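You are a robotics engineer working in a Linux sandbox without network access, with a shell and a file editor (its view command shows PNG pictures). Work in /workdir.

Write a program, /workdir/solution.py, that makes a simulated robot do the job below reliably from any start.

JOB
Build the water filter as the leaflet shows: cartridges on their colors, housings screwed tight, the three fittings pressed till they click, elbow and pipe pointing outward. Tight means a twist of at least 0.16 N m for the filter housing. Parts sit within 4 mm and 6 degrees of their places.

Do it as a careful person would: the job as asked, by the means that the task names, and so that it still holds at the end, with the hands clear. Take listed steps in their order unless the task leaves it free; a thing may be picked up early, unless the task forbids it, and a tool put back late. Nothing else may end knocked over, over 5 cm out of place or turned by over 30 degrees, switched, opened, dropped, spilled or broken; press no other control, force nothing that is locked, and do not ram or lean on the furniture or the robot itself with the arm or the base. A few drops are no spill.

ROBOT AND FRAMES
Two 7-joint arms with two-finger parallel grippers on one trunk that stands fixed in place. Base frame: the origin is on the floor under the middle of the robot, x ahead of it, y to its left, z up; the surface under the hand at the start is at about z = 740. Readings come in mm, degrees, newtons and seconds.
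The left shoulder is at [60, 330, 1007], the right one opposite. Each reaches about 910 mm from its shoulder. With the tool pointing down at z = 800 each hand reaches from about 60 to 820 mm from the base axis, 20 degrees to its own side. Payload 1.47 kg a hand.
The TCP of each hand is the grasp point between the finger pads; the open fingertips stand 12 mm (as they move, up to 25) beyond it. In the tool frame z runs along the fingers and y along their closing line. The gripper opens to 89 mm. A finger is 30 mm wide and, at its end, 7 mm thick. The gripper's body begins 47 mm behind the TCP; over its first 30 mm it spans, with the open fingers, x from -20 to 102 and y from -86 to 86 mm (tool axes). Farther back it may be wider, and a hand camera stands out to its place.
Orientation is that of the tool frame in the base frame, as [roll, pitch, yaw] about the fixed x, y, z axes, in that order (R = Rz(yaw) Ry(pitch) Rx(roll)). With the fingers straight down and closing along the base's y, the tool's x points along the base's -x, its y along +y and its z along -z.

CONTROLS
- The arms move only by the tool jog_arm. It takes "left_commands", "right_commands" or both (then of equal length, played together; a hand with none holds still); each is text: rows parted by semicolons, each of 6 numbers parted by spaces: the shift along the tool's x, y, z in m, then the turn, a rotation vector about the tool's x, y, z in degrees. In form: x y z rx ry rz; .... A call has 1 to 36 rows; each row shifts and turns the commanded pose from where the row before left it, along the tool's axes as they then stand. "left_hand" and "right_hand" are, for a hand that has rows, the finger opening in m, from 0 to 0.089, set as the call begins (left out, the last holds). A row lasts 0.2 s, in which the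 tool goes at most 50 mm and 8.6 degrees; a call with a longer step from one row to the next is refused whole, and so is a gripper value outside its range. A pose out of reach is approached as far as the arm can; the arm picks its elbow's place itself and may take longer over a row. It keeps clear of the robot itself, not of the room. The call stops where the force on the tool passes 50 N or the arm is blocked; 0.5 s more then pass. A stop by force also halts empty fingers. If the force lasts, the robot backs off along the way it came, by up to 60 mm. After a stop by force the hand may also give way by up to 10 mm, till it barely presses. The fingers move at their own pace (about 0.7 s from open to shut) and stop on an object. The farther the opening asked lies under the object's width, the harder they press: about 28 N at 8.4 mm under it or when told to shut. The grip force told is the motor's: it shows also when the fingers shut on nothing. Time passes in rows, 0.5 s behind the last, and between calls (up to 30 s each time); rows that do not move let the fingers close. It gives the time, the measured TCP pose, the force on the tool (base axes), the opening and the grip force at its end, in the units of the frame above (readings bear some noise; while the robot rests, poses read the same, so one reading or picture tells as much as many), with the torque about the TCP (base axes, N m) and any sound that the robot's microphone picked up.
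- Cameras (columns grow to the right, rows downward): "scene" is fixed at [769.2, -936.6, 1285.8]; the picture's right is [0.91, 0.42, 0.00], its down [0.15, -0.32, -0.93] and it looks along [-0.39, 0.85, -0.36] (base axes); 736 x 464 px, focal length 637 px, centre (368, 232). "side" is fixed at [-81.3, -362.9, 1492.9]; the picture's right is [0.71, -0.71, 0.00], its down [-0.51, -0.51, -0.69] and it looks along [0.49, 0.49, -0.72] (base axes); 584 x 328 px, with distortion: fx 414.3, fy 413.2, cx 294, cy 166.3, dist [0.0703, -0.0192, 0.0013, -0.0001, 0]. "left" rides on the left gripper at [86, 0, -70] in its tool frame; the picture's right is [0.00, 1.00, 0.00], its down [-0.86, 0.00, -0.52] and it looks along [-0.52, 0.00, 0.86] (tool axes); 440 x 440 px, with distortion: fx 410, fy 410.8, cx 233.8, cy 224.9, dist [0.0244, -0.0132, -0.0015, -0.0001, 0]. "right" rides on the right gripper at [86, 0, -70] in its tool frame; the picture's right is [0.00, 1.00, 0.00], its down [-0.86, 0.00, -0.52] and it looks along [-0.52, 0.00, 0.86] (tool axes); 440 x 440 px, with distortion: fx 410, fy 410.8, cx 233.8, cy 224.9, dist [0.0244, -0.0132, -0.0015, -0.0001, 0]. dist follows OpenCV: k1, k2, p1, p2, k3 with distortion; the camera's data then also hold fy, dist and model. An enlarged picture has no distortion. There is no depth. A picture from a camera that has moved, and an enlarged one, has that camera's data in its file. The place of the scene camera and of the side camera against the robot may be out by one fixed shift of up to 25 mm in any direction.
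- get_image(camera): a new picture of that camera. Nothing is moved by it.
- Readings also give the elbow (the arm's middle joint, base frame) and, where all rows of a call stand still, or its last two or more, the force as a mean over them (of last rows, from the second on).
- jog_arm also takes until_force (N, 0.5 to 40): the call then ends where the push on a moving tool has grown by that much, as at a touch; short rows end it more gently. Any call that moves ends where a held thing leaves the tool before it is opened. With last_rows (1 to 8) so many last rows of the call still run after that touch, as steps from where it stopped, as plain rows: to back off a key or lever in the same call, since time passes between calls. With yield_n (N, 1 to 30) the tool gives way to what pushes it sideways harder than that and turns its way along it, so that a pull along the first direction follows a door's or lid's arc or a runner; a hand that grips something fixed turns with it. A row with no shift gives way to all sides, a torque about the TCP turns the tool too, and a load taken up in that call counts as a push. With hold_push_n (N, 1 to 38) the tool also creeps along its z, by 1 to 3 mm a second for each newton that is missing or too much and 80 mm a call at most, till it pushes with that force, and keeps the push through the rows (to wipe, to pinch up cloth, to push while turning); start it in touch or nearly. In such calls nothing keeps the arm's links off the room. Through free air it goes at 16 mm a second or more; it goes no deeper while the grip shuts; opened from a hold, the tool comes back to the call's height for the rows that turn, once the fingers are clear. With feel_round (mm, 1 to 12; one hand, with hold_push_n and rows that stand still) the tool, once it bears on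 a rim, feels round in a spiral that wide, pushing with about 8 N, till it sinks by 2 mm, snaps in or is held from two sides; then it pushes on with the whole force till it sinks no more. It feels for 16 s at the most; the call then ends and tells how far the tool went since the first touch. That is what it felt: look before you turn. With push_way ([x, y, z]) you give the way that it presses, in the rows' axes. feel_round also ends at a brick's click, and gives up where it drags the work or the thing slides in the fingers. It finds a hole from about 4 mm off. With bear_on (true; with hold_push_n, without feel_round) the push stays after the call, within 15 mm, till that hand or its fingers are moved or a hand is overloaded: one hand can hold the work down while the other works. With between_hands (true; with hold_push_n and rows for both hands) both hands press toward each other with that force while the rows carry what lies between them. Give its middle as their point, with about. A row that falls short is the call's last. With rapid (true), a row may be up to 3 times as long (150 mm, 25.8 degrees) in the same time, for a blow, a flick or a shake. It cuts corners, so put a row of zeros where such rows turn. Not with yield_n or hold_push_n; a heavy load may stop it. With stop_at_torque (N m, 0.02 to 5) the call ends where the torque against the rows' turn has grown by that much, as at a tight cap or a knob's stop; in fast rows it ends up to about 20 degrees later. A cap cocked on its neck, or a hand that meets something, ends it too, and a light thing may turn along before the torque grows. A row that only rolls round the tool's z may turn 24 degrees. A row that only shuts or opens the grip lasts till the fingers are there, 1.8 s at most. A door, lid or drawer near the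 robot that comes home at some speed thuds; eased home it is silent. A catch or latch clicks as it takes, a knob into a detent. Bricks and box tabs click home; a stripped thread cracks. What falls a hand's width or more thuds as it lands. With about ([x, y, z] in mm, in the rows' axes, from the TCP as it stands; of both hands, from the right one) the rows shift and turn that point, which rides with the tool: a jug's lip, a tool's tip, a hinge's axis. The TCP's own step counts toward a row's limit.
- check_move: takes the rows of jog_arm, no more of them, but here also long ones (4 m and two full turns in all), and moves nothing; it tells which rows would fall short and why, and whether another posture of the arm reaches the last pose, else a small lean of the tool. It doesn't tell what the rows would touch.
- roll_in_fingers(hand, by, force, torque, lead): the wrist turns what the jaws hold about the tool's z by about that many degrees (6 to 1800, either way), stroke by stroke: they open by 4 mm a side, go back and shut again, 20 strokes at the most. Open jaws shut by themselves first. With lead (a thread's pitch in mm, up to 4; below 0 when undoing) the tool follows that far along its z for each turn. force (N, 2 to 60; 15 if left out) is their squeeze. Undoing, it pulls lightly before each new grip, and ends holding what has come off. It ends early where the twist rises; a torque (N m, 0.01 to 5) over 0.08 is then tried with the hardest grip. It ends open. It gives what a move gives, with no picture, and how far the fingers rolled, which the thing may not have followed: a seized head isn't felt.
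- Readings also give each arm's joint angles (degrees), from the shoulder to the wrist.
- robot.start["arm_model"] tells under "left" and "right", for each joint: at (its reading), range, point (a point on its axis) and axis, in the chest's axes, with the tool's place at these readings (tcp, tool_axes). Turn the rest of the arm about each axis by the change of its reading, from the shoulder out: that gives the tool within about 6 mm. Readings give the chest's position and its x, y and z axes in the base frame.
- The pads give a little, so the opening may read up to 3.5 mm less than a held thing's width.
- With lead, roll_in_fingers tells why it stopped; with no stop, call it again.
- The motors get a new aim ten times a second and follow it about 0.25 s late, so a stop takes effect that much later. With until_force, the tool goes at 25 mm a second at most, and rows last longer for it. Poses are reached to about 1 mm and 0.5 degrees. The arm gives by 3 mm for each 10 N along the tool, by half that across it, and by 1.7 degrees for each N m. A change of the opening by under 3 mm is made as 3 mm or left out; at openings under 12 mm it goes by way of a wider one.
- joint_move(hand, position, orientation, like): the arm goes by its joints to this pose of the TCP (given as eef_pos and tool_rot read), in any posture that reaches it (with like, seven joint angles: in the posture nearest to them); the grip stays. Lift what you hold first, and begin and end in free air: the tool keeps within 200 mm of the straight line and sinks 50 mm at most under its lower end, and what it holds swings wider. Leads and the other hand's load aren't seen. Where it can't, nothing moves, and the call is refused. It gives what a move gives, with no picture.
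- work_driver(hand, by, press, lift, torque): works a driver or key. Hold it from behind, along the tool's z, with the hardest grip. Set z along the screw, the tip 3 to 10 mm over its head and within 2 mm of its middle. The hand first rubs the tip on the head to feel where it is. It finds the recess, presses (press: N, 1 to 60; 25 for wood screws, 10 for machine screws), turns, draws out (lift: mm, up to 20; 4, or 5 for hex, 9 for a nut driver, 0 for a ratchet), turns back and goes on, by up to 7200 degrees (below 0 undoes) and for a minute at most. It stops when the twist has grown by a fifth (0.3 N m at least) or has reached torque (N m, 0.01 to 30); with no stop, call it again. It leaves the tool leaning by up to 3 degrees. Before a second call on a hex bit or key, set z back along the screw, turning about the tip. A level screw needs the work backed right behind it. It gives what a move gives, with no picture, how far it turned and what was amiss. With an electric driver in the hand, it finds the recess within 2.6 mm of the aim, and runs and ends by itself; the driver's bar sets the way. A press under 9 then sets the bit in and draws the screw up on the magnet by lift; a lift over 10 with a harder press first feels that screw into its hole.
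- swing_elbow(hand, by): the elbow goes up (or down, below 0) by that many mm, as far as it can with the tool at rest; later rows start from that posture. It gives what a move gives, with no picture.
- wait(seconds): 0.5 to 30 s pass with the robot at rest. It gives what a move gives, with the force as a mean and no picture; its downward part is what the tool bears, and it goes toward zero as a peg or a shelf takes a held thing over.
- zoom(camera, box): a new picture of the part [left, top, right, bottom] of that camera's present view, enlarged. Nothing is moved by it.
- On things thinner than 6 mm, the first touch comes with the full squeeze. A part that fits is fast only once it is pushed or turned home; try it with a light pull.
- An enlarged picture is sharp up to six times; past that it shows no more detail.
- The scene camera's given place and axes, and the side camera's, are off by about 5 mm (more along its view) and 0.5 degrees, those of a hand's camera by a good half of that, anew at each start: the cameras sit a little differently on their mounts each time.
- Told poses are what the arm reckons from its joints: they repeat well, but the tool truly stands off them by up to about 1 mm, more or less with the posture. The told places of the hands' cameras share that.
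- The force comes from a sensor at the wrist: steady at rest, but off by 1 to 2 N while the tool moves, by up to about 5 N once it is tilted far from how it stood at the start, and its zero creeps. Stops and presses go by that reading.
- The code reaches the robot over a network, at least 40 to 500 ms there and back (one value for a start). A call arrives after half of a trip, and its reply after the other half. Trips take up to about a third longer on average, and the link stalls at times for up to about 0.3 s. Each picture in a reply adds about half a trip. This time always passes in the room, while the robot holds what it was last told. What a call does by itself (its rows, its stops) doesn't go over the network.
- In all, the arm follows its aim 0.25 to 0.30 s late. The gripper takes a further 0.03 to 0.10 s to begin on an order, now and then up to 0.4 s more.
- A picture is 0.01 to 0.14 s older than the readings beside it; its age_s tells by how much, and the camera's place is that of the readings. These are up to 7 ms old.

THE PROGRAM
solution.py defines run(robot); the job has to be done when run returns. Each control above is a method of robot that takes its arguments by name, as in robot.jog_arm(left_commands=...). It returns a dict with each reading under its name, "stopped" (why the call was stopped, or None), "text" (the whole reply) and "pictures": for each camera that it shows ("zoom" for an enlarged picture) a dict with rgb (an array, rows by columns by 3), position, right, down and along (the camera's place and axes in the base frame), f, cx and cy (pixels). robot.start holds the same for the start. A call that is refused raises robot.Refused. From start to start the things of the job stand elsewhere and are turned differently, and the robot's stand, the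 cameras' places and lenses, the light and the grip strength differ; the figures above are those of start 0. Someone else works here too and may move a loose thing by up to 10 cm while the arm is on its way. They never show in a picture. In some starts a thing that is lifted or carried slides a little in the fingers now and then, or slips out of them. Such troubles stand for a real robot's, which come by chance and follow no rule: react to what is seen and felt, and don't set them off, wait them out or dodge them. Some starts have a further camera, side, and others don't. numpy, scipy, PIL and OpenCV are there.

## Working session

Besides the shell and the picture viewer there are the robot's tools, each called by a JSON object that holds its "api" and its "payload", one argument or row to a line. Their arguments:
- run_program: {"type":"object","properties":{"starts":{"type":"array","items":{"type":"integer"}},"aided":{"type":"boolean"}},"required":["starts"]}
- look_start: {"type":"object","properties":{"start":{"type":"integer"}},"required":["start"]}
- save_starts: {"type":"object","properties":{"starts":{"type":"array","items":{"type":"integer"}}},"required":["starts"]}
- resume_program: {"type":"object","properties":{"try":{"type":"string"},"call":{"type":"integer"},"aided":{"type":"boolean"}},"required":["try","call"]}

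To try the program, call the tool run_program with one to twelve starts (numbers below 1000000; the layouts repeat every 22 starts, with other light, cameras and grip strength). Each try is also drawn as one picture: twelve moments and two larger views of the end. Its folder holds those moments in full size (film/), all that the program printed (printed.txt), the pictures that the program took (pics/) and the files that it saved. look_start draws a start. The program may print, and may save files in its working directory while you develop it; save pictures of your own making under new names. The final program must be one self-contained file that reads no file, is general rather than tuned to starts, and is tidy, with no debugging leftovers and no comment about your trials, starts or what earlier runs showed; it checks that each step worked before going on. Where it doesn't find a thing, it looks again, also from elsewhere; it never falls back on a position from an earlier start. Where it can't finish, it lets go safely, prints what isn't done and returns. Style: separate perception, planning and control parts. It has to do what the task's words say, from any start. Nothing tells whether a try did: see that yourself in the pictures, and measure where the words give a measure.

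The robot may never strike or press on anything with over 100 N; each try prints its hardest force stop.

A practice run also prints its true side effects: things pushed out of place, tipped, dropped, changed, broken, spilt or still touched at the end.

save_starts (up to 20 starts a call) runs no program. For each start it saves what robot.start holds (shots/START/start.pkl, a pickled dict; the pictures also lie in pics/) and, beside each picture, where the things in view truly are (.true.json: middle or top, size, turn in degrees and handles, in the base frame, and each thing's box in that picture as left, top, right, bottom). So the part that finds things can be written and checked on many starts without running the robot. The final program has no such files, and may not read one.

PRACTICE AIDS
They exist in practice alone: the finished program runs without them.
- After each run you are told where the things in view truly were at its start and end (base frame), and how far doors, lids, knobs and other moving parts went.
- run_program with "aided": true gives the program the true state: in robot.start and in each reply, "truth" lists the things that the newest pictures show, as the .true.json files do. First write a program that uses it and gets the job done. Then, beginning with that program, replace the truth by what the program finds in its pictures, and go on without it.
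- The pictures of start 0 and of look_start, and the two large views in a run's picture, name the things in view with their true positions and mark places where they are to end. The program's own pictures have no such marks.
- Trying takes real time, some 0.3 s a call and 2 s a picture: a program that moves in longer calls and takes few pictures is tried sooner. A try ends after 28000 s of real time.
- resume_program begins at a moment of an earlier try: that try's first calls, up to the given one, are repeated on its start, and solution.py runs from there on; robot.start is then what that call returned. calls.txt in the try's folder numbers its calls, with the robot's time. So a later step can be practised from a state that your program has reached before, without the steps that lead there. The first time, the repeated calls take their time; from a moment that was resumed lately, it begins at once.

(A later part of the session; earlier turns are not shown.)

{"api": "run_program", "payload": {
  "starts": [0,1,7],
  "aided": true
}}

```text
start 0: the program ran to its end; ended at 918 s after 409 calls; force stops 0; side effects: none; picture: runs/010_start0/film.png
truly, at the start (base frame, mm): water filter base middle [402.0, 130.0, 774.0], turned -90.0 degrees; riser tube middle [540.0, -76.0, 786.0], turned -90.0 degrees; white sediment cartridge middle [534.0, 192.0, 792.0], turned -167.0 degrees; riser tube middle [470.0, -76.0, 786.0], turned -90.0 degrees; black carbon cartridge middle [579.0, 126.0, 792.0], turned -176.0 degrees; riser tube middle [400.0, -75.0, 786.0], turned -90.0 degrees; orange mineral cartridge middle [508.0, 71.0, 792.0], turned -15.0 degrees; filter housing middle [553.0, 500.0, 780.0], turned -16.0 degrees; filter housing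 middle [388.0, 539.0, 780.0], turned -17.0 degrees; filter housing middle [306.0, -171.0, 780.0], turned -173.0 degrees; inlet elbow middle [476.0, 349.0, 762.0], turned 100.0 degrees; red flow knob middle [276.0, 58.0, 764.0], turned -122.0 degrees; outlet pipe middle [597.0, 30.0, 760.0], turned 148.0 degrees; green kit board middle [432.0, 130.0, 757.0], turned -90.0 degrees; water filter leaflet middle [750.0, 61.0, 873.0], turned -88.0 degrees
truly, at the end (base frame, mm): water filter base middle [402.0, 130.0, 774.0], turned -90.0 degrees; riser tube middle [428.0, 42.0, 802.0], turned -49.0 degrees; white sediment cartridge middle [428.0, 219.0, 824.0], turned -156.0 degrees; riser tube middle [428.0, 130.0, 802.0], turned -36.0 degrees; black carbon cartridge middle [429.0, 130.0, 824.0], turned 178.0 degrees; riser tube middle [428.0, 219.0, 802.0], turned -5.0 degrees; orange mineral cartridge middle [429.0, 42.0, 824.0], turned -17.0 degrees; filter housing middle [428.0, 218.0, 839.0], turned -174.0 degrees; filter housing middle [428.0, 42.0, 839.0], turned 35.0 degrees; filter housing middle [428.0, 130.0, 839.0], turned -93.0 degrees; inlet elbow middle [355.0, 257.0, 801.0], turned -92.0 degrees; red flow knob middle [355.0, 130.0, 796.0], turned -122.0 degrees; outlet pipe middle [599.0, 16.0, 757.0], turned 165.0 degrees
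1. ] M [-0.3, 0.16, 0.04] o 23.7 
[378|875]   track pipe 0.65 [601.2  28.6 761.9] d[0.5 1.4 2. ] r[ 1.5 18.4 -1.1] true[599.0, 30.0, 760.0] tilt101 yaw149.0
[378|875] SETBACK the pipe lies otherwise than planned for
the pipe lies otherwise than planned for
[379|876]    . jog_ {'right_hand': 0.037700000000000004} [621.7  14.8 836.7] F [ 0.5 -0.3  0.1] M [0.04, 0.09, -0.02] o 37.8 
[380|878]    . jog_ {} [623.3  18.3 897. ] F [ 0.5 -0.2 -0.2] M [0.01, 0.08, -0.01] o 37.8 
[380|878] FIND pipe
[382|881]    . jog_ {'right_hand': 0.089} [ 582.7   -3.9 1057.8] F [ 1.7  2.9 -1. ] M [-0.28, 0.19, 0.01] o 89.0 
[387|884]   detect pipe 0.59 (array([600.7,  26.9, 760.8]), [0.18, 0.97, -0.16])
[387|884] CARRY pipe -> base cost 6.2
[387|884] REACH_FOR right tilt90 w10 h59 play3.5 c2.4 at[619.7  12.3 775.5] z[-0.08, -0.14, -0.99] q[ 33  57  -1  60  -4  70 -27]
[388|890]    . jog_ {'right_hand': 0.017} [ 652.8  -73.5 1015.3] F [ 1.2  3.1 -1.2] M [-0.28, 0.12, 0.02] o 16.6 
[391|892]   track pipe 0.63 [600.9  28.8 760.5] d[ 0.3  1.8 -0.3] r[-0.2  5.2 -0.2] true[599.0, 30.0, 760.0] tilt101 yaw149.0
[392|894]    . jog_ {} [627.4  21.1 823.4] F [-0.1 -0.8  0.2] M [0.12, -0.01, -0.03] o 16.6 
[393|898]    . jog_ {'until_force': 5} [622.8  13.2 773.1] F [-0.2 -0.6  0.2] M [0.09, -0.02, -0.02] o 16.6 
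[394|899]    . jog_ {'right_hand': 0.0} [622.8  13.  773. ] F [ 0.1 -0.7  0.1] M [0.08, -0.02, 0.0] o 9.9 
[395|900]    . jog_ {} [622.9  13.  818.4] F [-0.4 -0.9 -0.9] M [0.11, -0.04, -0.02] o 9.9 
[395|900] PLACE right tilt90 w10 h59 play3.5 c0.7 at[338.   23.2 843. ] z[0.9, -0.43, -0.0] q[ 81  40   4 117 -73 100 158]
[397|902] SETBACK joint_move was refused: it found no way there; nothing moved
joint_move was refused: it found no way there; nothing moved
[398|903]    . jog_ {'right_hand': 0.023899999999999998} [623.6  13.8 853.5] F [-0.2 -0.6 -0.1] M [0.09, -0.01, -0.03] o 23.7 
[399|904]    . jog_ {} [623.   13.5 856.8] F [-0.2 -0.8  0.1] M [0.12, -0.02, -0.03] o 23.7 
[399|904] FIND pipe
[401|907]    . jog_ {'right_hand': 0.089} [ 602.9   -8.7 1135.5] F [ 0.6  2.9 -1.2] M [-0.26, 0.08, 0.05] o 89.0 
[406|911]   detect pipe 0.59 (array([603.7,  12.7, 756. ]), [0.22, 0.98, 0.01])
no hand gets at the pipe
[407|914]    . jog_ {'right_hand': 0.089} [ 665.7  -85.1 1085.6] F [ 0.4  4.2 -1.2] M [-0.29, 0.04, 0.04] o 89.0 
[408|916]    . jog_ {} [ 664.1 -127.2 1128.9] F [ 0.4  4.2 -1.1] M [-0.3, 0.04, 0.03] o 89.0 
Not done: the pipe.
[409|918] END real 1220 cpu 89 pics 68

..........

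start 1: the program ran to its end; ended at 1557 s after 714 calls; force stops 0; side effects: none; picture: runs/010_start1/film.png
truly, at the start (base frame, mm): water filter base middle [376.0, 70.0, 774.0], turned 62.0 degrees; riser tube middle [536.0, -140.0, 786.0], turned -91.0 degrees; white sediment cartridge middle [590.0, 376.0, 792.0], turned -160.0 degrees; riser tube middle [467.0, -138.0, 786.0], turned -91.0 degrees; black carbon cartridge middle [548.0, 174.0, 792.0], turned 95.0 degrees; riser tube middle [397.0, -137.0, 786.0], turned -91.0 degrees; orange mineral cartridge middle [584.0, 435.0, 792.0], turned -178.0 degrees; filter housing middle [392.0, 323.0, 780.0], turned 74.0 degrees; filter housing middle [375.0, 459.0, 780.0], turned 163.0 degrees; filter housing middle [549.0, -291.0, 780.0], turned -170.0 degrees; inlet elbow middle [561.0, 260.0, 762.0], turned -150.0 degrees; red flow knob middle [536.0, -60.0, 764.0], turned 83.0 degrees; outlet pipe middle [484.0, -208.0, 761.0], turned 121.0 degrees; green kit board middle [431.0, 67.0, 757.0], turned -91.0 degrees; water filter leaflet middle [775.0, 45.0, 873.0], turned -84.0 degrees
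truly, at the end (base frame, mm): water filter base middle [376.0, 70.0, 774.0], turned 61.0 degrees; riser tube middle [395.0, 161.0, 802.0], turned -2.0 degrees; white sediment cartridge middle [311.0, 5.0, 824.0], turned -156.0 degrees; riser tube middle [353.0, 83.0, 802.0], turned -43.0 degrees; black carbon cartridge middle [352.0, 83.0, 824.0], turned 97.0 degrees; riser tube middle [311.0, 5.0, 802.0], turned -69.0 degrees; orange mineral cartridge middle [394.0, 161.0, 824.0], turned -167.0 degrees; filter housing middle [311.0, 5.0, 839.0], turned -50.0 degrees; filter housing middle [395.0, 160.0, 839.0], turned 110.0 degrees; filter housing middle [549.0, -291.0, 780.0], turned -170.0 degrees; inlet elbow middle [356.0, -63.0, 801.0], turned 60.0 degrees; red flow knob middle [417.0, 48.0, 796.0], turned 108.0 degrees; outlet pipe middle [338.0, -239.0, 817.0], turned -166.0 degrees
was (0.00)
[557|1253]    . jog_ {'right_hand': 0.023899999999999998} [ 369.1 -249.   865.2] F [-1.5 -0.4  1.3] M [-0.29, -0.08, -0.24] o 23.8 
[558|1256]    . jog_ {} [ 383.8 -308.4  864.7] F [-1.5 -0.3  2. ] M [-0.3, -0.08, -0.22] o 23.8 
[558|1256] FIND pipe
[560|1260]    . jog_ {'right_hand': 0.089} [ 359.9 -269.8 1155.3] F [-0.7 -0.2  0.8] M [-0.03, -0.11, -0.04] o 88.4 
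[565|1265]   detect pipe 0.31 (array([ 254.6, -129. ,  817. ]), [-0.0, 0.0, 1.0])
[580|1295]    . jog_ {'left_hand': 0.089} [ 302.6  429.6 1125.8] F [ 0.3 -0.8  1.1] M [0.09, 0.11, 0.06] o 88.8 
[591|1309]   detect pipe 0.11 (array([256.4, 305.9, 805. ]), [-0.0, -0.0, 1.0])
[618|1364]   detect pipe 0.36 (array([ 236.8, -142.3,  806. ]), [-0.02, 0.1, 0.99])
[644|1413]   detect pipe 0.36 (array([232.9,  -6.8, 791.3]), [-0.0, -1.0, -0.07])
[644|1413] CARRY pipe -> base cost 4.8
[644|1413] REACH_FOR left tilt45 w65 h119 play7.0 c2.4 at[220.1 -59.8 791.8] z[0.13, 0.74, -0.66] q[ 77  42   1  92 -17  93 164]
[645|1423]    . jog_ {'left_hand': 0.079} [ 352.8  130.  1086.2] F [ 0.  -1.1  1.1] M [0.14, 0.08, 0.09] o 78.9 
[646|1423] SETBACK joint_move was refused: it found no way there; nothing moved
joint_move was refused: it found no way there; nothing moved
[647|1425]    . jog_ {'left_hand': 0.089} [ 352.8  130.  1086.2] F [ 0.1 -1.2  1.1] M [0.15, 0.08, 0.1] o 88.8 
[648|1428]    . jog_ {} [ 321.7  129.7 1137.2] F [ 0.4 -1.3  0.8] M [0.16, 0.09, 0.1] o 88.8 
[648|1428] FIND pipe
[654|1434]   detect pipe 0.23 (array([254.5,  37.7, 792.9]), [-0.0, 1.0, -0.07])
[680|1477]   detect pipe 0.28 (array([ 253. , -161.6,  807.7]), [0.1, 0.06, 0.99])
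[707|1532]   detect pipe 0.38 (array([236.8, 218. , 806.9]), [0.05, -0.11, 0.99])
[707|1532] CARRY pipe -> base cost 1.5
[707|1532] REACH_FOR left tilt15 w10 h122 play7.0 c0.5 at[242.7 241.3 862.7] z[-0.1, 0.21, -0.97] q[ 32 -38   1 166  -7  64 -54]
[708|1545]    . jog_ {'left_hand': 0.024} [ 242.7  270.6 1065.9] F [ 0.  -0.6  0.7] M [0.07, 0.04, 0.05] o 24.1 
[711|1549]   track pipe 0.37 [231.8 222.1 806.6] d[-5.   4.1 -0.3] r[1.  2.1 0.4] true[338.0, -239.0, 817.0] tilt3 yaw-166.0
[711|1549] SETBACK the pipe lies otherwise than planned for
the pipe lies otherwise than planned for
[712|1551]    . jog_ {'left_hand': 0.0381} [249.1 229.  921.3] F [ 0.3 -0.4  0.6] M [0.03, 0.02, 0.01] o 38.0 
[713|1553]    . jog_ {} [255.1 216.5 979. ] F [-0.4 -1.   0.5] M [0.11, -0.07, -0.01] o 38.0 
Not done: the pipe.
[714|1556] END real 1680 cpu 228 pics 150

..........

start 7: the program ran to its end; ended at 1265 s after 601 calls; force stops 0; side effects: none; picture: runs/010_start7/film.png
truly, at the start (base frame, mm): water filter base middle [448.0, 59.0, 774.0], turned -90.0 degrees; riser tube middle [588.0, -146.0, 786.0], turned -90.0 degrees; white sediment cartridge middle [614.0, 442.0, 792.0], turned 28.0 degrees; riser tube middle [518.0, -146.0, 786.0], turned -90.0 degrees; black carbon cartridge middle [354.0, 244.0, 792.0], turned 46.0 degrees; riser tube middle [448.0, -146.0, 786.0], turned -90.0 degrees; orange mineral cartridge middle [582.0, 90.0, 792.0], turned 27.0 degrees; filter housing middle [613.0, 191.0, 780.0], turned 116.0 degrees; filter housing middle [312.0, 134.0, 780.0], turned 114.0 degrees; filter housing middle [617.0, -16.0, 780.0], turned -90.0 degrees; inlet elbow middle [415.0, 391.0, 762.0], turned 40.0 degrees; red flow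 knob middle [591.0, -296.0, 764.0], turned 84.0 degrees; outlet pipe middle [337.0, -265.0, 761.0], turned 0.0 degrees; green kit board middle [478.0, 59.0, 757.0], turned -90.0 degrees
truly, at the end (base frame, mm): water filter base middle [449.0, 59.0, 774.0], turned -90.0 degrees; riser tube middle [475.0, -29.0, 802.0], turned -68.0 degrees; white sediment cartridge middle [476.0, 147.0, 824.0], turned -27.0 degrees; riser tube middle [475.0, 59.0, 802.0], turned -34.0 degrees; black carbon cartridge middle [475.0, 60.0, 824.0], turned 13.0 degrees; riser tube middle [475.0, 147.0, 802.0], turned -29.0 degrees; orange mineral cartridge middle [475.0, -29.0, 824.0], turned -1.0 degrees; filter housing middle [475.0, 147.0, 839.0], turned 179.0 degrees; filter housing middle [475.0, -29.0, 839.0], turned -38.0 degrees; filter housing middle [535.0, 309.0, 781.0], turned -30.0 degrees; inlet elbow middle [402.0, 186.0, 801.0], turned -92.0 degrees; red flow knob middle [402.0, 59.0, 796.0], turned -169.0 degrees; outlet pipe middle [444.0, -229.0, 817.0], turned 25.0 degrees
 -39]
[517|1108]    . jog_ {'left_hand': 0.024} [ 303.1  200.5 1125.8] F [0.  0.6 0.2] M [-0.09, 0.02, -0.04] o 23.6 
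[520|1112]   track pipe 0.32 [282.9 -98.5 804.5] d[-6.4  8.4 -2.4] r[ 6.   2.2 -1. ] true[444.0, -229.0, 817.0] tilt3 yaw25.0
[520|1112] SETBACK the pipe isn't where it was (0.32)
the pipe isn't where it was (0.32)
[521|1114]    . jog_ {'left_hand': 0.0376} [302.  -77.4 919.3] F [0.  0.7 0.6] M [-0.1, 0.0, 0.02] o 37.6 
[522|1116]    . jog_ {} [309.3 -74.3 978.3] F [-0.1  0.7  0.1] M [-0.1, 0.0, 0.02] o 37.6 
[522|1116] FIND pipe
[524|1119]    . jog_ {'left_hand': 0.089} [ 289.8  -69.5 1102.7] F [0.1 0.7 0.4] M [-0.06, 0.02, 0.0] o 88.7 
[529|1124]   detect pipe 0.00 None
[555|1166]   detect pipe 0.39 (array([ 289.5, -107.1,  807.5]), [0.05, -0.11, 0.99])
[555|1166] CARRY pipe -> base cost 0.2
[555|1166] REACH_FOR left tilt0 w10 h119 play7.0 c0.0 at[295.1 -80.1 859.8] z[-0.11, -0.05, -0.99] q[ 58   9   0 124  10  48 -39]
[556|1182]    . jog_ {'left_hand': 0.024} [ 303.1  200.  1125.6] F [0.1 0.5 0.1] M [-0.07, 0.02, -0.03] o 24.0 
[559|1186]   track pipe 0.27 [ 286.8 -108.   804.9] d[-2.7 -0.9 -2.6] r[ 6.2 -1.2 -1. ] true[444.0, -229.0, 817.0] tilt3 yaw25.0
[559|1186] SETBACK the pipe isn't where it was (0.27)
the pipe isn't where it was (0.27)
[560|1188]    . jog_ {'left_hand': 0.038} [301.9 -77.  919.3] F [0.1 0.6 0.2] M [-0.11, 0.0, 0.02] o 38.1 
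[561|1190]    . jog_ {} [309.2 -73.2 979. ] F [0.  0.8 0.1] M [-0.14, 0.01, 0.02] o 38.1 
[561|1190] FIND pipe
[563|1193]    . jog_ {'left_hand': 0.089} [ 290.2  -69.6 1103.3] F [0.1 0.7 0.2] M [-0.09, 0.02, 0.01] o 88.7 
[568|1198]   detect pipe 0.00 None
[594|1240]   detect pipe 0.41 (array([ 289.7, -106.9,  807.3]), [0.06, -0.11, 0.99])
[594|1240] CARRY pipe -> base cost 0.2
[594|1240] REACH_FOR left tilt0 w10 h119 play7.0 c0.0 at[295.4 -79.8 859.4] z[-0.11, -0.06, -0.99] q[ 58   9   0 124  10  47 -39]
[595|1254]    . jog_ {'left_hand': 0.024} [ 303.2  199.6 1125.5] F [0.3 0.3 0.2] M [-0.05, 0.06, -0.01] o 24.0 
[598|1258]   track pipe 0.28 [ 286.7 -104.8  807.3] d[-3.1  2.1  0. ] r[ 0.4 -1.2 -0.3] true[444.0, -229.0, 817.0] tilt3 yaw25.0
[598|1258] SETBACK the pipe isn't where it was (0.28)
the pipe isn't where it was (0.28)
[599|1260]    . jog_ {'left_hand': 0.038} [302.2 -76.1 919. ] F [0.1 1.  0. ] M [-0.15, 0.02, 0.03] o 38.1 
[600|1262]    . jog_ {} [309.5 -73.2 979.2] F [0.  0.7 0. ] M [-0.11, 0.0, 0.02] o 38.1 
Not done: the pipe.
[601|1265] END real 1431 cpu 154 pics 115

..........
```

```bash
cd /workdir; sed -n 1,175p runs/010_start0/printed.txt | grep -v "hand': 0.089" | cut -c1-330 | grep -v detect
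```

```text
[26|36] CARRY riser -> base cost 0.5
[26|36] REACH_FOR left tilt0 w14 h65 play7.0 c0.0 at[400.1 -75.2 817. ] z[-0.0, -0.0, -1.0] q[ 50  22   0 114   0  44 -26]
[27|67]    . jog_ {'left_hand': 0.028} [ 303.1  200.2 1125.8] F [ 0.5 -0.1  0.4] M [0.02, 0.09, 0.01] o 28.2 
[30|71]   track riser 0.62 [400.6 -73.8 786.1] d[0.5 1.4 0.1] r[  1.7  -0.  -22.8] true[400.0, -75.0, 786.0] tilt0 yaw-90.0
[31|72]    . jog_ {} [399.6 -76.2 867. ] F [ 0.2 -0.1  0.3] M [0.02, 0.03, 0.0] o 28.2 
[32|76]    . jog_ {'until_force': 5} [400.  -75.1 816.9] F [ 0.2 -0.3  0.3] M [0.05, 0.03, 0.0] o 28.2 
[33|77]    . jog_ {'left_hand': 0.0} [400.1 -75.2 817.2] F [ 0.4 -0.2  0.7] M [0.03, 0.03, 0.0] o 14.1 
[34|78]    . jog_ {} [400.5 -74.1 862.1] F [ 0.2 -0.3  0.1] M [0.04, 0.03, 0.0] o 14.1 
[34|78] PLACE left tilt0 w14 h65 play7.0 c0.0 at[427.2 218.3 833. ] z[-0.0, 0.0, -1.0] q[ 17  -3   0 145   0  38   2]
[38|82]   held riser 0.75 [428.  218.  849.7] in tool d[1.1 0.2 0.2] r[-0.   0.9  0. ] true[428.0, 218.0, 849.0] tilt2 yaw-5.0
[38|82]   track base 0.71 [401.7 130.1 774.5] d[ 0.9 -0.3  0. ] r[-0.   0.  -0.1] true[402.0, 130.0, 774.0] tilt0 yaw-90.0
[39|83]    . jog_ {} [428.  217.4 873.3] F [ 0.3 -0.4  0.3] M [0.06, 0.03, 0.0] o 13.4 
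[40|88]    . jog_ {'until_force': 6} [428.3 218.2 834.1] F [-0.1  0.   0.7] M [0.03, 0.04, 0.01] o 13.4 {'stopped': "stopped in row 23 (left hand): TOUCH"}
[41|90]    . jog_ {'left_hand': 0.028} [428.3 218.2 834.1] F [ 0.3 -0.1  0.3] M [0.02, 0.04, 0.01] o 27.5 
[42|92]    . jog_ {} [428.8 218.1 894.4] F [ 0.2 -0.2  0.1] M [0.03, 0.03, 0.0] o 27.5 
[44|92]   track riser 0.45 [428.3 217.9 802.3] d[ 0.  -0.3 -0.4] r[-0.5  0.1  1.5] true[429.0, 218.0, 802.0] tilt0 yaw-5.0
[44|92] CARRY riser -> base cost 0.4
[44|92] REACH_FOR left tilt0 w14 h65 play7.0 c0.0 at[470.7 -75.1 816.9] z[0.0, 0.0, -1.0] q[ 45  30   0 101   0  48 -27]
[47|97]   track riser 0.58 [470.7 -75.5 786. ] d[-0.1 -0.4  0. ] r[  0.   -0.  -13.4] true[470.0, -76.0, 786.0] tilt0 yaw-90.0
[48|99]    . jog_ {} [470.5 -76.4 866.9] F [ 0.2 -0.2  0.4] M [0.04, 0.03, 0.01] o 27.5 
[49|102]    . jog_ {'until_force': 5} [470.4 -75.4 816.3] F [ 0.4 -0.3  0.5] M [0.05, 0.05, 0.01] o 27.5 
[50|103]    . jog_ {'left_hand': 0.0} [470.4 -75.4 816.2] F [ 0.5 -0.3  0.5] M [0.04, 0.07, 0.01] o 14.1 
[51|105]    . jog_ {} [470.1 -75.3 861. ] F [ 0.3 -0.2  0.1] M [0.04, 0.03, 0.0] o 14.1 
[51|105] PLACE left tilt0 w14 h65 play7.0 c0.0 at[427.7 129.9 833. ] z[-0.0, 0.0, -1.0] q[ 29   3   0 138   0  39  -2]
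[55|108]   held riser 0.76 [427.1 129.9 851.2] in tool d[-0.5 -0.  -0. ] r[-0.2  0.1  0. ] true[428.0, 130.0, 851.0] tilt0 yaw-36.0
[55|108]   track base 0.71 [401.5 130.2 774.5] d[-0.1  0.   0. ] r[0. 0. 0.] true[402.0, 130.0, 774.0] tilt0 yaw-90.0
[56|110]    . jog_ {} [427.6 129.5 871.9] F [ 0.3 -0.1  0.4] M [0.03, 0.04, 0.0] o 14.1 
[57|115]    . jog_ {'until_force': 6} [428.3 129.4 832.3] F [0.2 0.1 1.2] M [0.03, 0.05, 0.01] o 14.1 {'stopped': "stopped in row 23 (left hand): TOUCH"}
[58|116]    . jog_ {'left_hand': 0.028} [428.3 129.4 832.3] F [ 0.4 -0.2  0.5] M [0.04, 0.05, 0.0] o 27.5 
[59|118]    . jog_ {} [428.1 129.7 892.4] F [ 0.3 -0.2  0.3] M [0.02, 0.04, 0.0] o 27.5 
[61|119]   track riser 0.59 [428.7 129.5 801.6] d[ 0.7 -0.2 -0.5] r[-0.5 -0.5 -0.1] true[428.0, 130.0, 802.0] tilt0 yaw-36.0
[61|119] CARRY riser -> base cost 0.4
[61|119] REACH_FOR left tilt0 w14 h65 play7.0 c0.0 at[540.1 -75.8 816.9] z[0.0, -0.0, -1.0] q[ 40  40   0  86   0  55 -40]
[64|122]   track riser 0.58 [540.2 -75.5 786. ] d[0.  0.4 0. ] r[ 0.   0.  -6.6] true[540.0, -76.0, 786.0] tilt0 yaw-90.0
[65|124]    . jog_ {} [540.2 -75.8 866.4] F [ 0.3 -0.2  0.4] M [0.03, 0.05, 0.0] o 27.5 
[66|127]    . jog_ {'until_force': 5} [540.2 -75.6 817.3] F [ 0.2 -0.1  0.2] M [0.02, 0.02, 0.0] o 27.5 
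[67|128]    . jog_ {'left_hand': 0.0} [540.1 -75.7 817.3] F [ 0.2 -0.1  0.3] M [0.01, 0.03, 0.01] o 14.1 
[68|129]    . jog_ {} [540.5 -75.8 862.6] F [ 0.4 -0.1  0.5] M [0.02, 0.04, 0.0] o 14.1 
[68|129] PLACE left tilt0 w14 h65 play7.0 c0.0 at[426.9  42.  833. ] z[-0.0, 0.0, -1.0] q[ 38  11   0 128   0  41  -7]
[72|133]   held riser 0.76 [426.1  42.4 849.3] in tool d[-0.6  0.2 -0. ] r[ 0.2  0.4 -0.1] true[427.0, 42.0, 850.0] tilt0 yaw-49.0
[72|133]   track base 0.73 [401.4 130.1 774.5] d[-0.1 -0.   0. ] r[0. 0. 0.] true[402.0, 130.0, 774.0] tilt0 yaw-90.0
[73|134]    . jog_ {} [428.7  41.2 873.7] F [ 0.1 -0.1  0.2] M [0.02, 0.01, 0.0] o 14.1 
[74|140]    . jog_ {'until_force': 6} [427.4  41.2 832.6] F [0.2 0.  1.1] M [0.03, 0.03, 0.0] o 14.1 {'stopped': "stopped in row 23 (left hand): TOUCH"}
[75|141]    . jog_ {'left_hand': 0.028} [427.3  41.2 832.5] F [ 0.3 -0.2  0.4] M [0.03, 0.04, 0.0] o 27.5 
[76|143]    . jog_ {} [427.8  41.1 893.5] F [ 0.2 -0.2  0.4] M [0.03, 0.03, 0.0] o 27.5 
[78|144]   track riser 0.57 [427.6  41.3 800.7] d[ 0.9 -0.4 -0.6] r[-0.5 -0.8 -0.1] true[428.0, 41.0, 802.0] tilt0 yaw-49.0
[78|144] CARRY white cartridge -> base cost 0.2
[78|144] REACH_FOR left tilt0 w40 h70 play7.0 c0.0 at[533.1 192.8 821.9] z[-0.0, -0.0, -1.0] q[ 16  16   0 122   0  42  -4]
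[80|147]    . jog_ {'left_hand': 0.054} [533.1 193.1 882.3] F [ 0.1 -0.3  0.3] M [0.04, 0.0, 0.0] o 53.8 
[82|148]   track white cartridge 0.59 [533.8 192.5 792. ] d[ 0.8 -0.2 -0. ] r[ 0.1 -0.1  8.7] true[534.0, 192.0, 792.0] tilt0 yaw-167.0
[83|149]    . jog_ {} [533.7 191.7 871.2] F [ 0.2 -0.1  0.4] M [0.02, 0.02, 0.0] o 53.8 
[84|152]    . jog_ {'until_force': 5} [534.  192.9 822.1] F [ 0.3 -0.2  0.4] M [0.03, 0.04, 0.0] o 53.8 
[85|154]    . jog_ {'left_hand': 0.0} [534.  192.8 822.1] F [0.2 0.  0.4] M [0.04, 0.02, 0.01] o 39.0 
[86|155]    . jog_ {} [533.8 193.  867. ] F [ 0.3 -0.3 -0.4] M [0.06, 0.05, 0.0] o 39.0 
[86|155] PLACE left tilt0 w40 h70 play7.0 c0.0 at[427.9 218.  853.9] z[-0.0, 0.0, -1.0] q[ 17  -6   0 144   0  42  17]
[90|158]   held white cartridge 0.73 [428.1 217.9 895.7] in tool d[ 0.2  0.  -0. ] r[-0.1  0.7  0. ] true[429.0, 218.0, 896.0] tilt0 yaw-156.0
[90|158]   track base 0.72 [401.4 130.2 774.5] d[-0.1  0.1  0. ] r[-0.   0.  -0.1] true[402.0, 130.0, 774.0] tilt0 yaw-90.0
[91|159]    . jog_ {} [428.4 218.3 917.6] F [ 0.3 -0.2  0.1] M [0.03, 0.03, 0.01] o 39.0 
[92|166]    . jog_ {'until_force': 6} [428.6 218.3 854.3] F [ 0.3 -0.2  1.2] M [0.05, 0.06, 0.0] o 39.0 {'stopped': "stopped in row 28 (left hand): TOUCH"}
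[93|167]    . jog_ {'left_hand': 0.054} [428.6 218.3 854.2] F [ 0.2 -0.3  0.6] M [0.04, 0.02, 0.0] o 54.4 
[94|169]    . jog_ {} [429.  218.  914.3] F [ 0.3 -0.3  0.5] M [0.05, 0.04, 0.0] o 54.4 
[96|170]   track white cartridge 0.62 [428.9 218.1 824.8] d[ 0.5 -0.3  0.6] r[-0.1  0.3 -1. ] true[429.0, 218.0, 824.0] tilt0 yaw-156.0
[96|170] CARRY black cartridge -> base cost 0.2
[96|170] REACH_FOR left tilt0 w40 h70 play7.0 c0.0 at[577.9 126.2 821.9] z[0.0, 0.0, -1.0] q[ 22  26   0 107   0  47   1]
[99|173]   track black cartridge 0.79 [578.6 125.9 792. ] d[ 0.7 -0.4 -0. ] r[-0.   0.1  0.5] true[579.0, 126.0, 792.0] tilt0 yaw-176.0
[100|174]    . jog_ {} [578.6 125.8 872.6] F [ 0.3 -0.1  0.3] M [0.02, 0.03, 0.0] o 54.4 
[101|178]    . jog_ {'until_force': 5} [578.7 125.8 821.3] F [ 0.3 -0.4  0.7] M [0.05, 0.04, 0.01] o 54.4 
[102|180]    . jog_ {'left_hand': 0.0} [578.7 125.7 821.7] F [ 0.1 -0.3  0.4] M [0.05, 0.01, 0.01] o 39.0 
[103|181]    . jog_ {} [578.  125.7 865.9] F [ 0.1 -0.3 -0.3] M [0.05, 0.01, 0.0] o 38.7 
[103|181] PLACE left tilt0 w40 h70 play7.0 c0.0 at[427.3 130.  853.9] z[-0.0, 0.0, -1.0] q[ 29   0   0 137   0  43  -2]
[107|185]   held black cartridge 0.79 [427.4 129.2 896.3] in tool d[ 0.3  0.1 -0.1] r[-0.1 -0.6 -0.1] true[428.0, 129.0, 896.0] tilt1 yaw177.0
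[107|185]   track base 0.69 [401.7 130.  774.5] d[ 0.3 -0.2  0. ] r[ 0.  0. -0.] true[402.0, 130.0, 774.0] tilt0 yaw-90.0
[108|186]    . jog_ {} [427.5 131.1 917.3] F [ 0.1  0.  -0.3] M [0.0, 0.0, 0.01] o 38.7 
[109|192]    . jog_ {'until_force': 6} [427.7 129.7 853.5] F [-0.2 -0.2  0.7] M [0.03, -0.03, 0.01] o 38.7 {'stopped': "stopped in row 28 (left hand): TOUCH"}
[110|193]    . jog_ {'left_hand': 0.054} [427.7 129.7 853.4] F [-0.1 -0.1  0.4] M [0.02, -0.02, 0.01] o 54.1 
[111|195]    . jog_ {} [426.8 130.3 913.3] F [0.1 0.  0.5] M [0.01, 0.01, 0.0] o 54.1 
[113|196]   track black cartridge 0.69 [428.4 129.6 823.5] d[ 0.1  0.2 -0.4] r[-0.   0.2  0. ] true[429.0, 130.0, 824.0] tilt0 yaw178.0
[113|196] CARRY orange cartridge -> base cost 0.2
[113|196] REACH_FOR left tilt0 w40 h70 play7.0 c0.0 at[507.3  71.9 821.9] z[0.0, -0.0, -1.0] q[ 30  20   0 117   0  43 -28]
[116|199]   track orange cartridge 0.72 [508.3  71.9 792. ] d[ 1. -0. -0.] r[ 0.1 -0.  -0.6] true[508.0, 71.0, 792.0] tilt0 yaw-15.0
[117|200]    . jog_ {} [508.6  71.7 872.1] F [ 0.1 -0.3  0.2] M [0.05, 0.0, 0.0] o 54.1 
[118|204]    . jog_ {'until_force': 5} [508.2  72.2 821.4] F [ 0.3 -0.1  0.5] M [0.02, 0.04, 0.0] o 54.1 
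[119|206]    . jog_ {'left_hand': 0.0} [508.6  72.3 821.7] F [0.5 0.1 0.4] M [0.03, 0.0, 0.0] o 38.7 
[120|207]    . jog_ {} [507.9  72.6 866.4] F [ 0.1 -0.1 -0.8] M [0.02, 0.02, 0.0] o 38.7 
[120|207] PLACE left tilt0 w40 h70 play7.0 c0.0 at[426.9  41.8 853.9] z[-0.0, 0.0, -1.0] q[ 38   8   0 127   0  45 -22]
[124|210]   held orange cartridge 0.78 [427.2  41.3 896.4] in tool d[ 0.4  0.  -0. ] r[-0.2 -0.3 -0. ] true[427.0, 41.0, 896.0] tilt0 yaw-17.0
[124|210]   track base 0.76 [402.1 130.  774.5] d[ 0.5 -0.   0. ] r[-0.   0.   0.1] true[402.0, 130.0, 774.0] tilt0 yaw-90.0
[125|211]    . jog_ {} [426.5  42.6 917.2] F [ 0.2 -0.3 -0.6] M [0.04, 0.03, 0.0] o 38.7 
[126|218]    . jog_ {'until_force': 6} [428.   42.2 853.7] F [ 0.3 -0.2  0.9] M [0.04, 0.02, 0.0] o 38.7 {'stopped': "stopped in row 28 (left hand): TOUCH"}
[127|218]    . jog_ {'left_hand': 0.054} [428.   42.2 853.7] F [ 0.3 -0.1  0.5] M [0.02, 0.03, 0.0] o 54.1 
[128|220]    . jog_ {} [426.8  42.4 913.3] F [ 0.1 -0.1  0.3] M [0.02, 0.0, 0.0] o 54.1 
[130|221]   track orange cartridge 0.67 [428.3  41.4 823.5] d[-0.1 -0.2 -0.5] r[-0.8 -0.9 -0. ] true[428.0, 42.0, 824.0] tilt0 yaw-17.0
[130|221] CARRY housing -> stand cost 0.7
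[130|221] REACH_FOR left tilt45 w55 h65 play7.0 c0.0 at[549.5 491.2 785.9] z[0.2, 0.68, -0.71] q[ -6  23   0 127 -80  41 136]
[133|228]    . jog_ {'left_hand': 0.069} [538.1 450.8 828.1] F [0.4 0.2 0.2] M [-0.04, 0.04, 0.04] o 69.1 
[135|229]   track housing 0.61 [553.  500.3 780.4] d[ 0.8 -0.2  0. ] r[-0.1  0.   0.2] true[553.0, 500.0, 780.0] tilt90 yaw-16.0
[136|230]    . jog_ {} [540.4 457.3 821.5] F [0.4 0.1 0.3] M [-0.03, 0.03, 0.04] o 69.1 
[137|234]    . jog_ {'until_force': 5} [549.8 490.3 785.8] F [0.4 0.1 0. ] M [-0.01, 0.03, 0.04] o 69.1 
[138|236]    . jog_ {'left_hand': 0.0} [549.9 490.3 785.9] F [0.3 0.1 0.2] M [-0.04, 0.0, 0.01] o 57.9 
[139|237]    . jog_ {} [549.1 490.2 830.9] F [ 0.4  0.3 -0.5] M [-0.05, 0.04, 0.03] o 57.9 
[139|237] PLACE left tilt45 w55 h65 play7.0 c0.0 at[537.4 475.8 816.7] z[-0.61, 0.35, -0.71] q[ -5  46   0  79 -24  94 -28]
[143|243]   held housing 0.69 [532.7 478.2 825.9] in tool d[ 0.4  0.2 -0.1] r[ 0.   1.3 -0.2] true[533.0, 478.0, 826.0] tilt0 yaw-119.0
[144|244]    . jog_ {} [537.5 475.9 829.5] F [-0.4  0.2 -1.1] M [0.0, -0.03, 0.0] o 57.9 
[145|247]    . jog_ {'until_force': 6} [537.7 476.3 818.4] F [-0.5  0.   0.1] M [-0.03, -0.06, -0.02] o 57.9 {'stopped': "stopped in row 8 (left hand): TOUCH"}
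[146|248]    . jog_ {'left_hand': 0.069} [537.6 476.3 818.4] F [-0.4  0.2 -0.2] M [-0.01, -0.04, 0.0] o 69.1 
[147|250]    . jog_ {} [575.3 454.4 860.1] F [-0.5  0.2 -0.6] M [0.01, -0.01, -0.01] o 69.1 
[147|250] CARRY housing -> base cost 0.9
[147|250] REACH_FOR left tilt0 w55 h84 play7.0 c0.0 at[532.9 478.8 835.8] z[-0.0, -0.0, -1.0] q[-18  15   0 121   0  44  27]
[151|254]   track housing 0.57 [531.7 479.1 807. ] d[-1.3  0.5 -0.1] r[0.1 0.1 9. ] true[532.0, 479.0, 807.0] tilt0 yaw-119.0
[152|255]    . jog_ {} [531.3 480.  885.5] F [ 0.  -0.1  0.4] M [0.02, -0.01, 0.0] o 69.1 
[153|259]    . jog_ {'until_force': 5} [532.1 479.  835.6] F [ 0.2 -0.2  0.4] M [0.03, 0.02, 0.0] o 69.1 
[154|260]    . jog_ {'left_hand': 0.0} [532.  479.2 835.8] F [-0.5  0.1  2.7] M [0.01, -0.03, 0.0] o 57.6 
[155|262]    . jog_ {} [531.9 478.7 880.2] F [ 0.2 -0.1 -0.9] M [0.02, 0.02, -0.01] o 57.6 
[155|262] PLACE left tilt0 w55 h84 play7.0 c0.5 at[428.8 217.8 873.7] z[-0.0, 0.0, -1.0] q[ 17  -8   0 143   0  46  16]
[159|267]   held housing 0.71 [429.8 217.3 940.3] in tool d[ 0.8  0.1 -0. ] r[-0.1 -0.2 -0. ] true[430.0, 217.0, 940.0] tilt0 yaw-174.0
[159|267]   track base 0.65 [401.2 130.5 774.5] d[-0.9  0.5  0. ] r[-0.  0.  0.] true[402.0, 130.0, 774.0] tilt0 yaw-90.0
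[160|268]    . jog_ {} [426.6 218.4 960.6] F [ 0.2  0.  -0.5] M [0.0, 0.02, 0.0] o 57.6 
[161|275]    . jog_ {'until_force': 6} [426.8 218.4 874.4] F [ 0.2 -0.1  0.5] M [-0.1, 0.01, -0.01] o 57.6 {'stopped': "stopped in row 31 (left hand): TOUCH"}
[161|275] SCREW housing
[162|304]    . roll {'by': 360, 'force': 30, 'torque': 0.23, 'lead': 3} [427.4 217.8 872.9] F [ 0.2 -0.4  0.5] M [0.06, 0.01, -0.01] o 72.0 {'fingers rolled': 360.0, 'strokes': 4}
_tool_rot: [179.8, -0.2, -24.8]
right_contact_force: [0.1, 0.1, 0.0]
right_mean force: [0.07, 0.16, -0.09]
right_torque: [-0.02, 0.01, 0.0]
right_opening: 89.0
right_gripper_force: 0.1
right_joint angles: [-24.7, -41.6, -0.3, 126.5, -0.4, 95.0, -0.2]
right_elbow: [-80.9, -264.9, 1261.1]
chest position: [0.3, -0.2, 1007.0]
chest axes: [[1.0, 0.0, 0.0], [0.0, 1.0, 0.0], [0.0, 0.0, 1.0]]
fingers rolled: 360.0
strokes: 4
[163|335]    . roll {'by': 360, 'force': 30, 'torque': 0.23, 'lead': 3} [427.2 217.9 872.4] F [ 0.5 -0.4  0.2] M [0.06, 0.06, 0.0] o 71.7 {'fingers rolled': 360.0, 'strokes': 4}
tool_rot: [179.8, -0.2, -24.8]
right_contact_force: [0.1, 0.3, -0.3]
right_mean force: [0.02, 0.28, -0.13]
right_torque: [-0.05, 0.02, 0.0]
right_opening: 89.0
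right_gripper_force: 0.1
right_joint angles: [-24.7, -41.6, -0.3, 126.5, -0.4, 95.0, -0.2]
right_elbow: [-80.9, -264.9, 1261.1]
chest position: [0.3, -0.2, 1007.0]
chest axes: [[1.0, 0.0, 0.0], [0.0, 1.0, 0.0], [0.0, 0.0, 1.0]]
fingers rolled: 360.0
strokes: 4
[164|364]    . roll {'by': 360, 'force': 30, 'torque': 0.23, 'lead': 3} [427.7 218.3 872.3] F [ 0.3 -0.5  0.4] M [0.07, 0.04, -0.01] o 71.7 {'stopped': 'the twist at the wrist rose to the torque asked for', 'fingers rolled': 298.0, 'strokes': 4}
, -0.1]
right_mean force: [0.12, 0.21, -0.13]
right_torque: [-0.03, 0.03, 0.0]
right_opening: 89.0
right_gripper_force: 0.2
right_joint angles: [-24.7, -41.6, -0.3, 126.5, -0.4, 95.0, -0.2]
right_elbow: [-80.9, -264.9, 1261.1]
chest position: [0.3, -0.2, 1007.0]
chest axes: [[1.0, 0.0, 0.0], [0.0, 1.0, 0.0], [0.0, 0.0, 1.0]]
fingers rolled: 298.0
strokes: 4
stopped: the twist at the wrist rose to the torque asked for
[165|365]    . jog_ {'left_hand': 0.069} [427.7 218.3 872.3] F [ 0.2 -0.4  0.2] M [0.06, 0.02, 0.0] o 68.5 
[166|367]    . jog_ {} [426.9 217.4 931.8] F [ 0.4 -0.6  0.4] M [0.09, 0.06, 0.0] o 68.5 
```

```bash
cat /tmp/det.txt | cut -c1-220; cat /tmp/plan.txt | cut -c1-260
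```

```text
44: boa 0.53/3 lea 0.53/4 ris 0.52/2 ris 0.50/2 pip 0.46/7!! null: whi 0.32[619.  58. 766.] pip 0.30[587. 519. 758.]  t=65
45: boa 0.54/2 null:  t=67
47: null: kno 0.50[ 637. -187.  768.]  t=62
48: boa 0.43/2 lea 0.54/-1 pip 0.47/2 null:  t=60
49: null: whi 0.38[336. 280. 760.] pip 0.42[850. 261. 753.]  t=134
50: boa 0.53/3 null: pip 0.31[354. -89. 792.]  t=110
52: hou 0.51/4 bla 0.54/1 null:  t=95
53: boa 0.48/3 pip 0.43/2 null:  t=74
54: null:  t=70
56: lea 0.49/2 null:  t=62
57: boa 0.55/1 pip 0.53/3 null: elb 0.33[608. 193. 773.]  t=73
58: lea 0.54/0 null: pip 0.32[273. 150. 752.]  t=73
22: null: whi 0.41[616.  52. 761.]  t=50
23: lea 0.48/1 ris 0.53/2 pip 0.52/2 null:  t=50
24: boa 0.52/1 lea 0.48/2 bla 0.53/2 pip 0.50/4 null:  t=48
25: boa 0.55/1 hou 0.54/2 null: kno 0.48[ 631. -190.  768.]  t=48
44: risL0c1 risL0c0 risL0c0 whiL0c0 blaL0c0 oraL0c0 hou>SL45c1 houL0c1 hou>SL45c1 houL0c1 hou>SL45c1 houL0c1 knoL15c2 press20c0 elb>SL45c3 elbL30c3 press0c1 pip>PL90c4 pipL0c1 press40c0 t=17
45: risR0c1 risR0c0 risR0c0 whiL0c1 blaL0c0 oraL0c0 hou>SL90c4 houL0c1 hou>SL45c0 houR0c2 hou>SL60c2 houL0c1 knoL15c2 press20c0 elb>SL38c3 elbL15c2 press0c0 pip>HR52c5 pipR0c1 press40c0 t=16
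47: risR0c1 risR0c0 risR0c0 whiL0c1 blaL0c0 oraL0c0 hou>SR45c1 houL0c2 hou>SR52c2 houR15c1 hou>SL70c2 houL0c1 knoR15c2 press20c0 elb>LL90c6(6s) elb>SL52c4 elbL15c2 press0c1 pip>HR90c6 pipR0c0 press40c0 t=21
48: risL15c2 risL0c0 risL0c0 whiL0c0 blaL0c0 oraL0c0 hou>SL90c11 houL0c1 hou>SL60c2 houL0c1 hou>SR60c2 houL0c2 knoL15c2 press20c0 elb>SL45c3 elbL15c2 press0c0 pip>HR70c5 pipL0c1 press40c0 t=15
49: risR0c1 risR0c0 risR0c0 whiL0c1 blaL0c0 oraL0c0 hou>SL52c1 houL0c1 hou>SL45c1 houR0c2 hou>SL52c1 houL0c1 knoL15c2 press20c0 elb>SR45c4 elbL15c2 press0c0 pip>PR52c5 pipR0c0 press40c0 t=18
50: risR0c1 risR0c0 risR0c0 whiL0c1 blaL0c0 oraL0c0 hou>SR45c1 houR0c1 hou>SL90c4 houL0c1 hou>SL45c0 houL0c1 knoR15c2 press20c0 elb>SL70c6 elbL15c2 press0c0 pip>HL60c4 pipR0c1 press40c0 t=16
52: risL0c1 risL0c0 risL0c0 whiL0c0 blaL0c0 oraL52c2 hou>SL45c1 houL0c1 hou>SL90c4 houL0c1 hou>SL70c2 houL0c1 knoL15c2 press20c0 elb>SL45c3 elbL15c2 press0c1 pip>PL70c5 pipL0c1 press40c0 t=16
53: risR0c1 risR0c0 risR0c0 whiR0c0 blaR0c0 oraL0c1 hou>SL52c2 houL0c1 hou>SR90c4 houR0c1 hou>LL90c4 hou>SL45c0 houL0c1 knoL15c2 press20c0 elb>SL38c3 elbL15c2 press0c1 pip>HR45c4 pipR0c0 press40c0 t=20
54: risR0c1 risR0c0 risR0c0 whiL0c1 blaL0c0 oraL0c0 hou>SL52c1 houL0c1 hou>SR52c4 houL0c2 hou>SR52c1 houR0c1 knoR15c2 press20c0 elb>SR38c4 elbL15c2 press0c0 pip>HL90c5 pipL0c0 press40c0 t=19
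56: risR0c1 risR0c0 risR0c0 whiL0c1 blaL0c0 oraL0c0 hou>SL52c1 houL0c1 hou>SL45c1 houL0c1 hou>SL60c1 houL0c1 knoL15c2 press20c0 elb>LL90c5(9s) elb>SL38c3 elbL15c3 press0c1 pip>HR45c6 pipR0c0 press40c0 t=26
57: risR0c1 risR0c0 risR0c0 whiL52c3 blaL0c0 oraL0c0 hou>SL45c1 houR0c2 hou>SR45c1 houR0c1 hou>SL60c2 houL0c1 knoR15c2 press20c0 elb>SL70c8 elbL30c3 press0c1 pip>HL60c4 pipR0c1 press40c0 t=23
58: risR0c1 risR0c0 risR0c0 whiL52c3 blaL0c0 oraL0c0 hou>SL52c1 houL0c1 hou>SL70c2 houL0c1 hou>SL45c0 houR0c2 knoR15c2 press20c0 elb>SR45c3 elbR15c2 press0c0 pip>PL90c7 pipL0c1 press40c0 t=22
24: risR0c1 risR0c0 risR0c0 whiR0c0 blaR0c0 oraR0c0 hou>SL45c1 houL0c1 hou>SL45c0 houL0c1 hou>SR45c1 houR0c1 knoR15c3 press20c0 elb:NONE press0c0 pip>HR45c3 pipR0c0 press40c0 t=16
```

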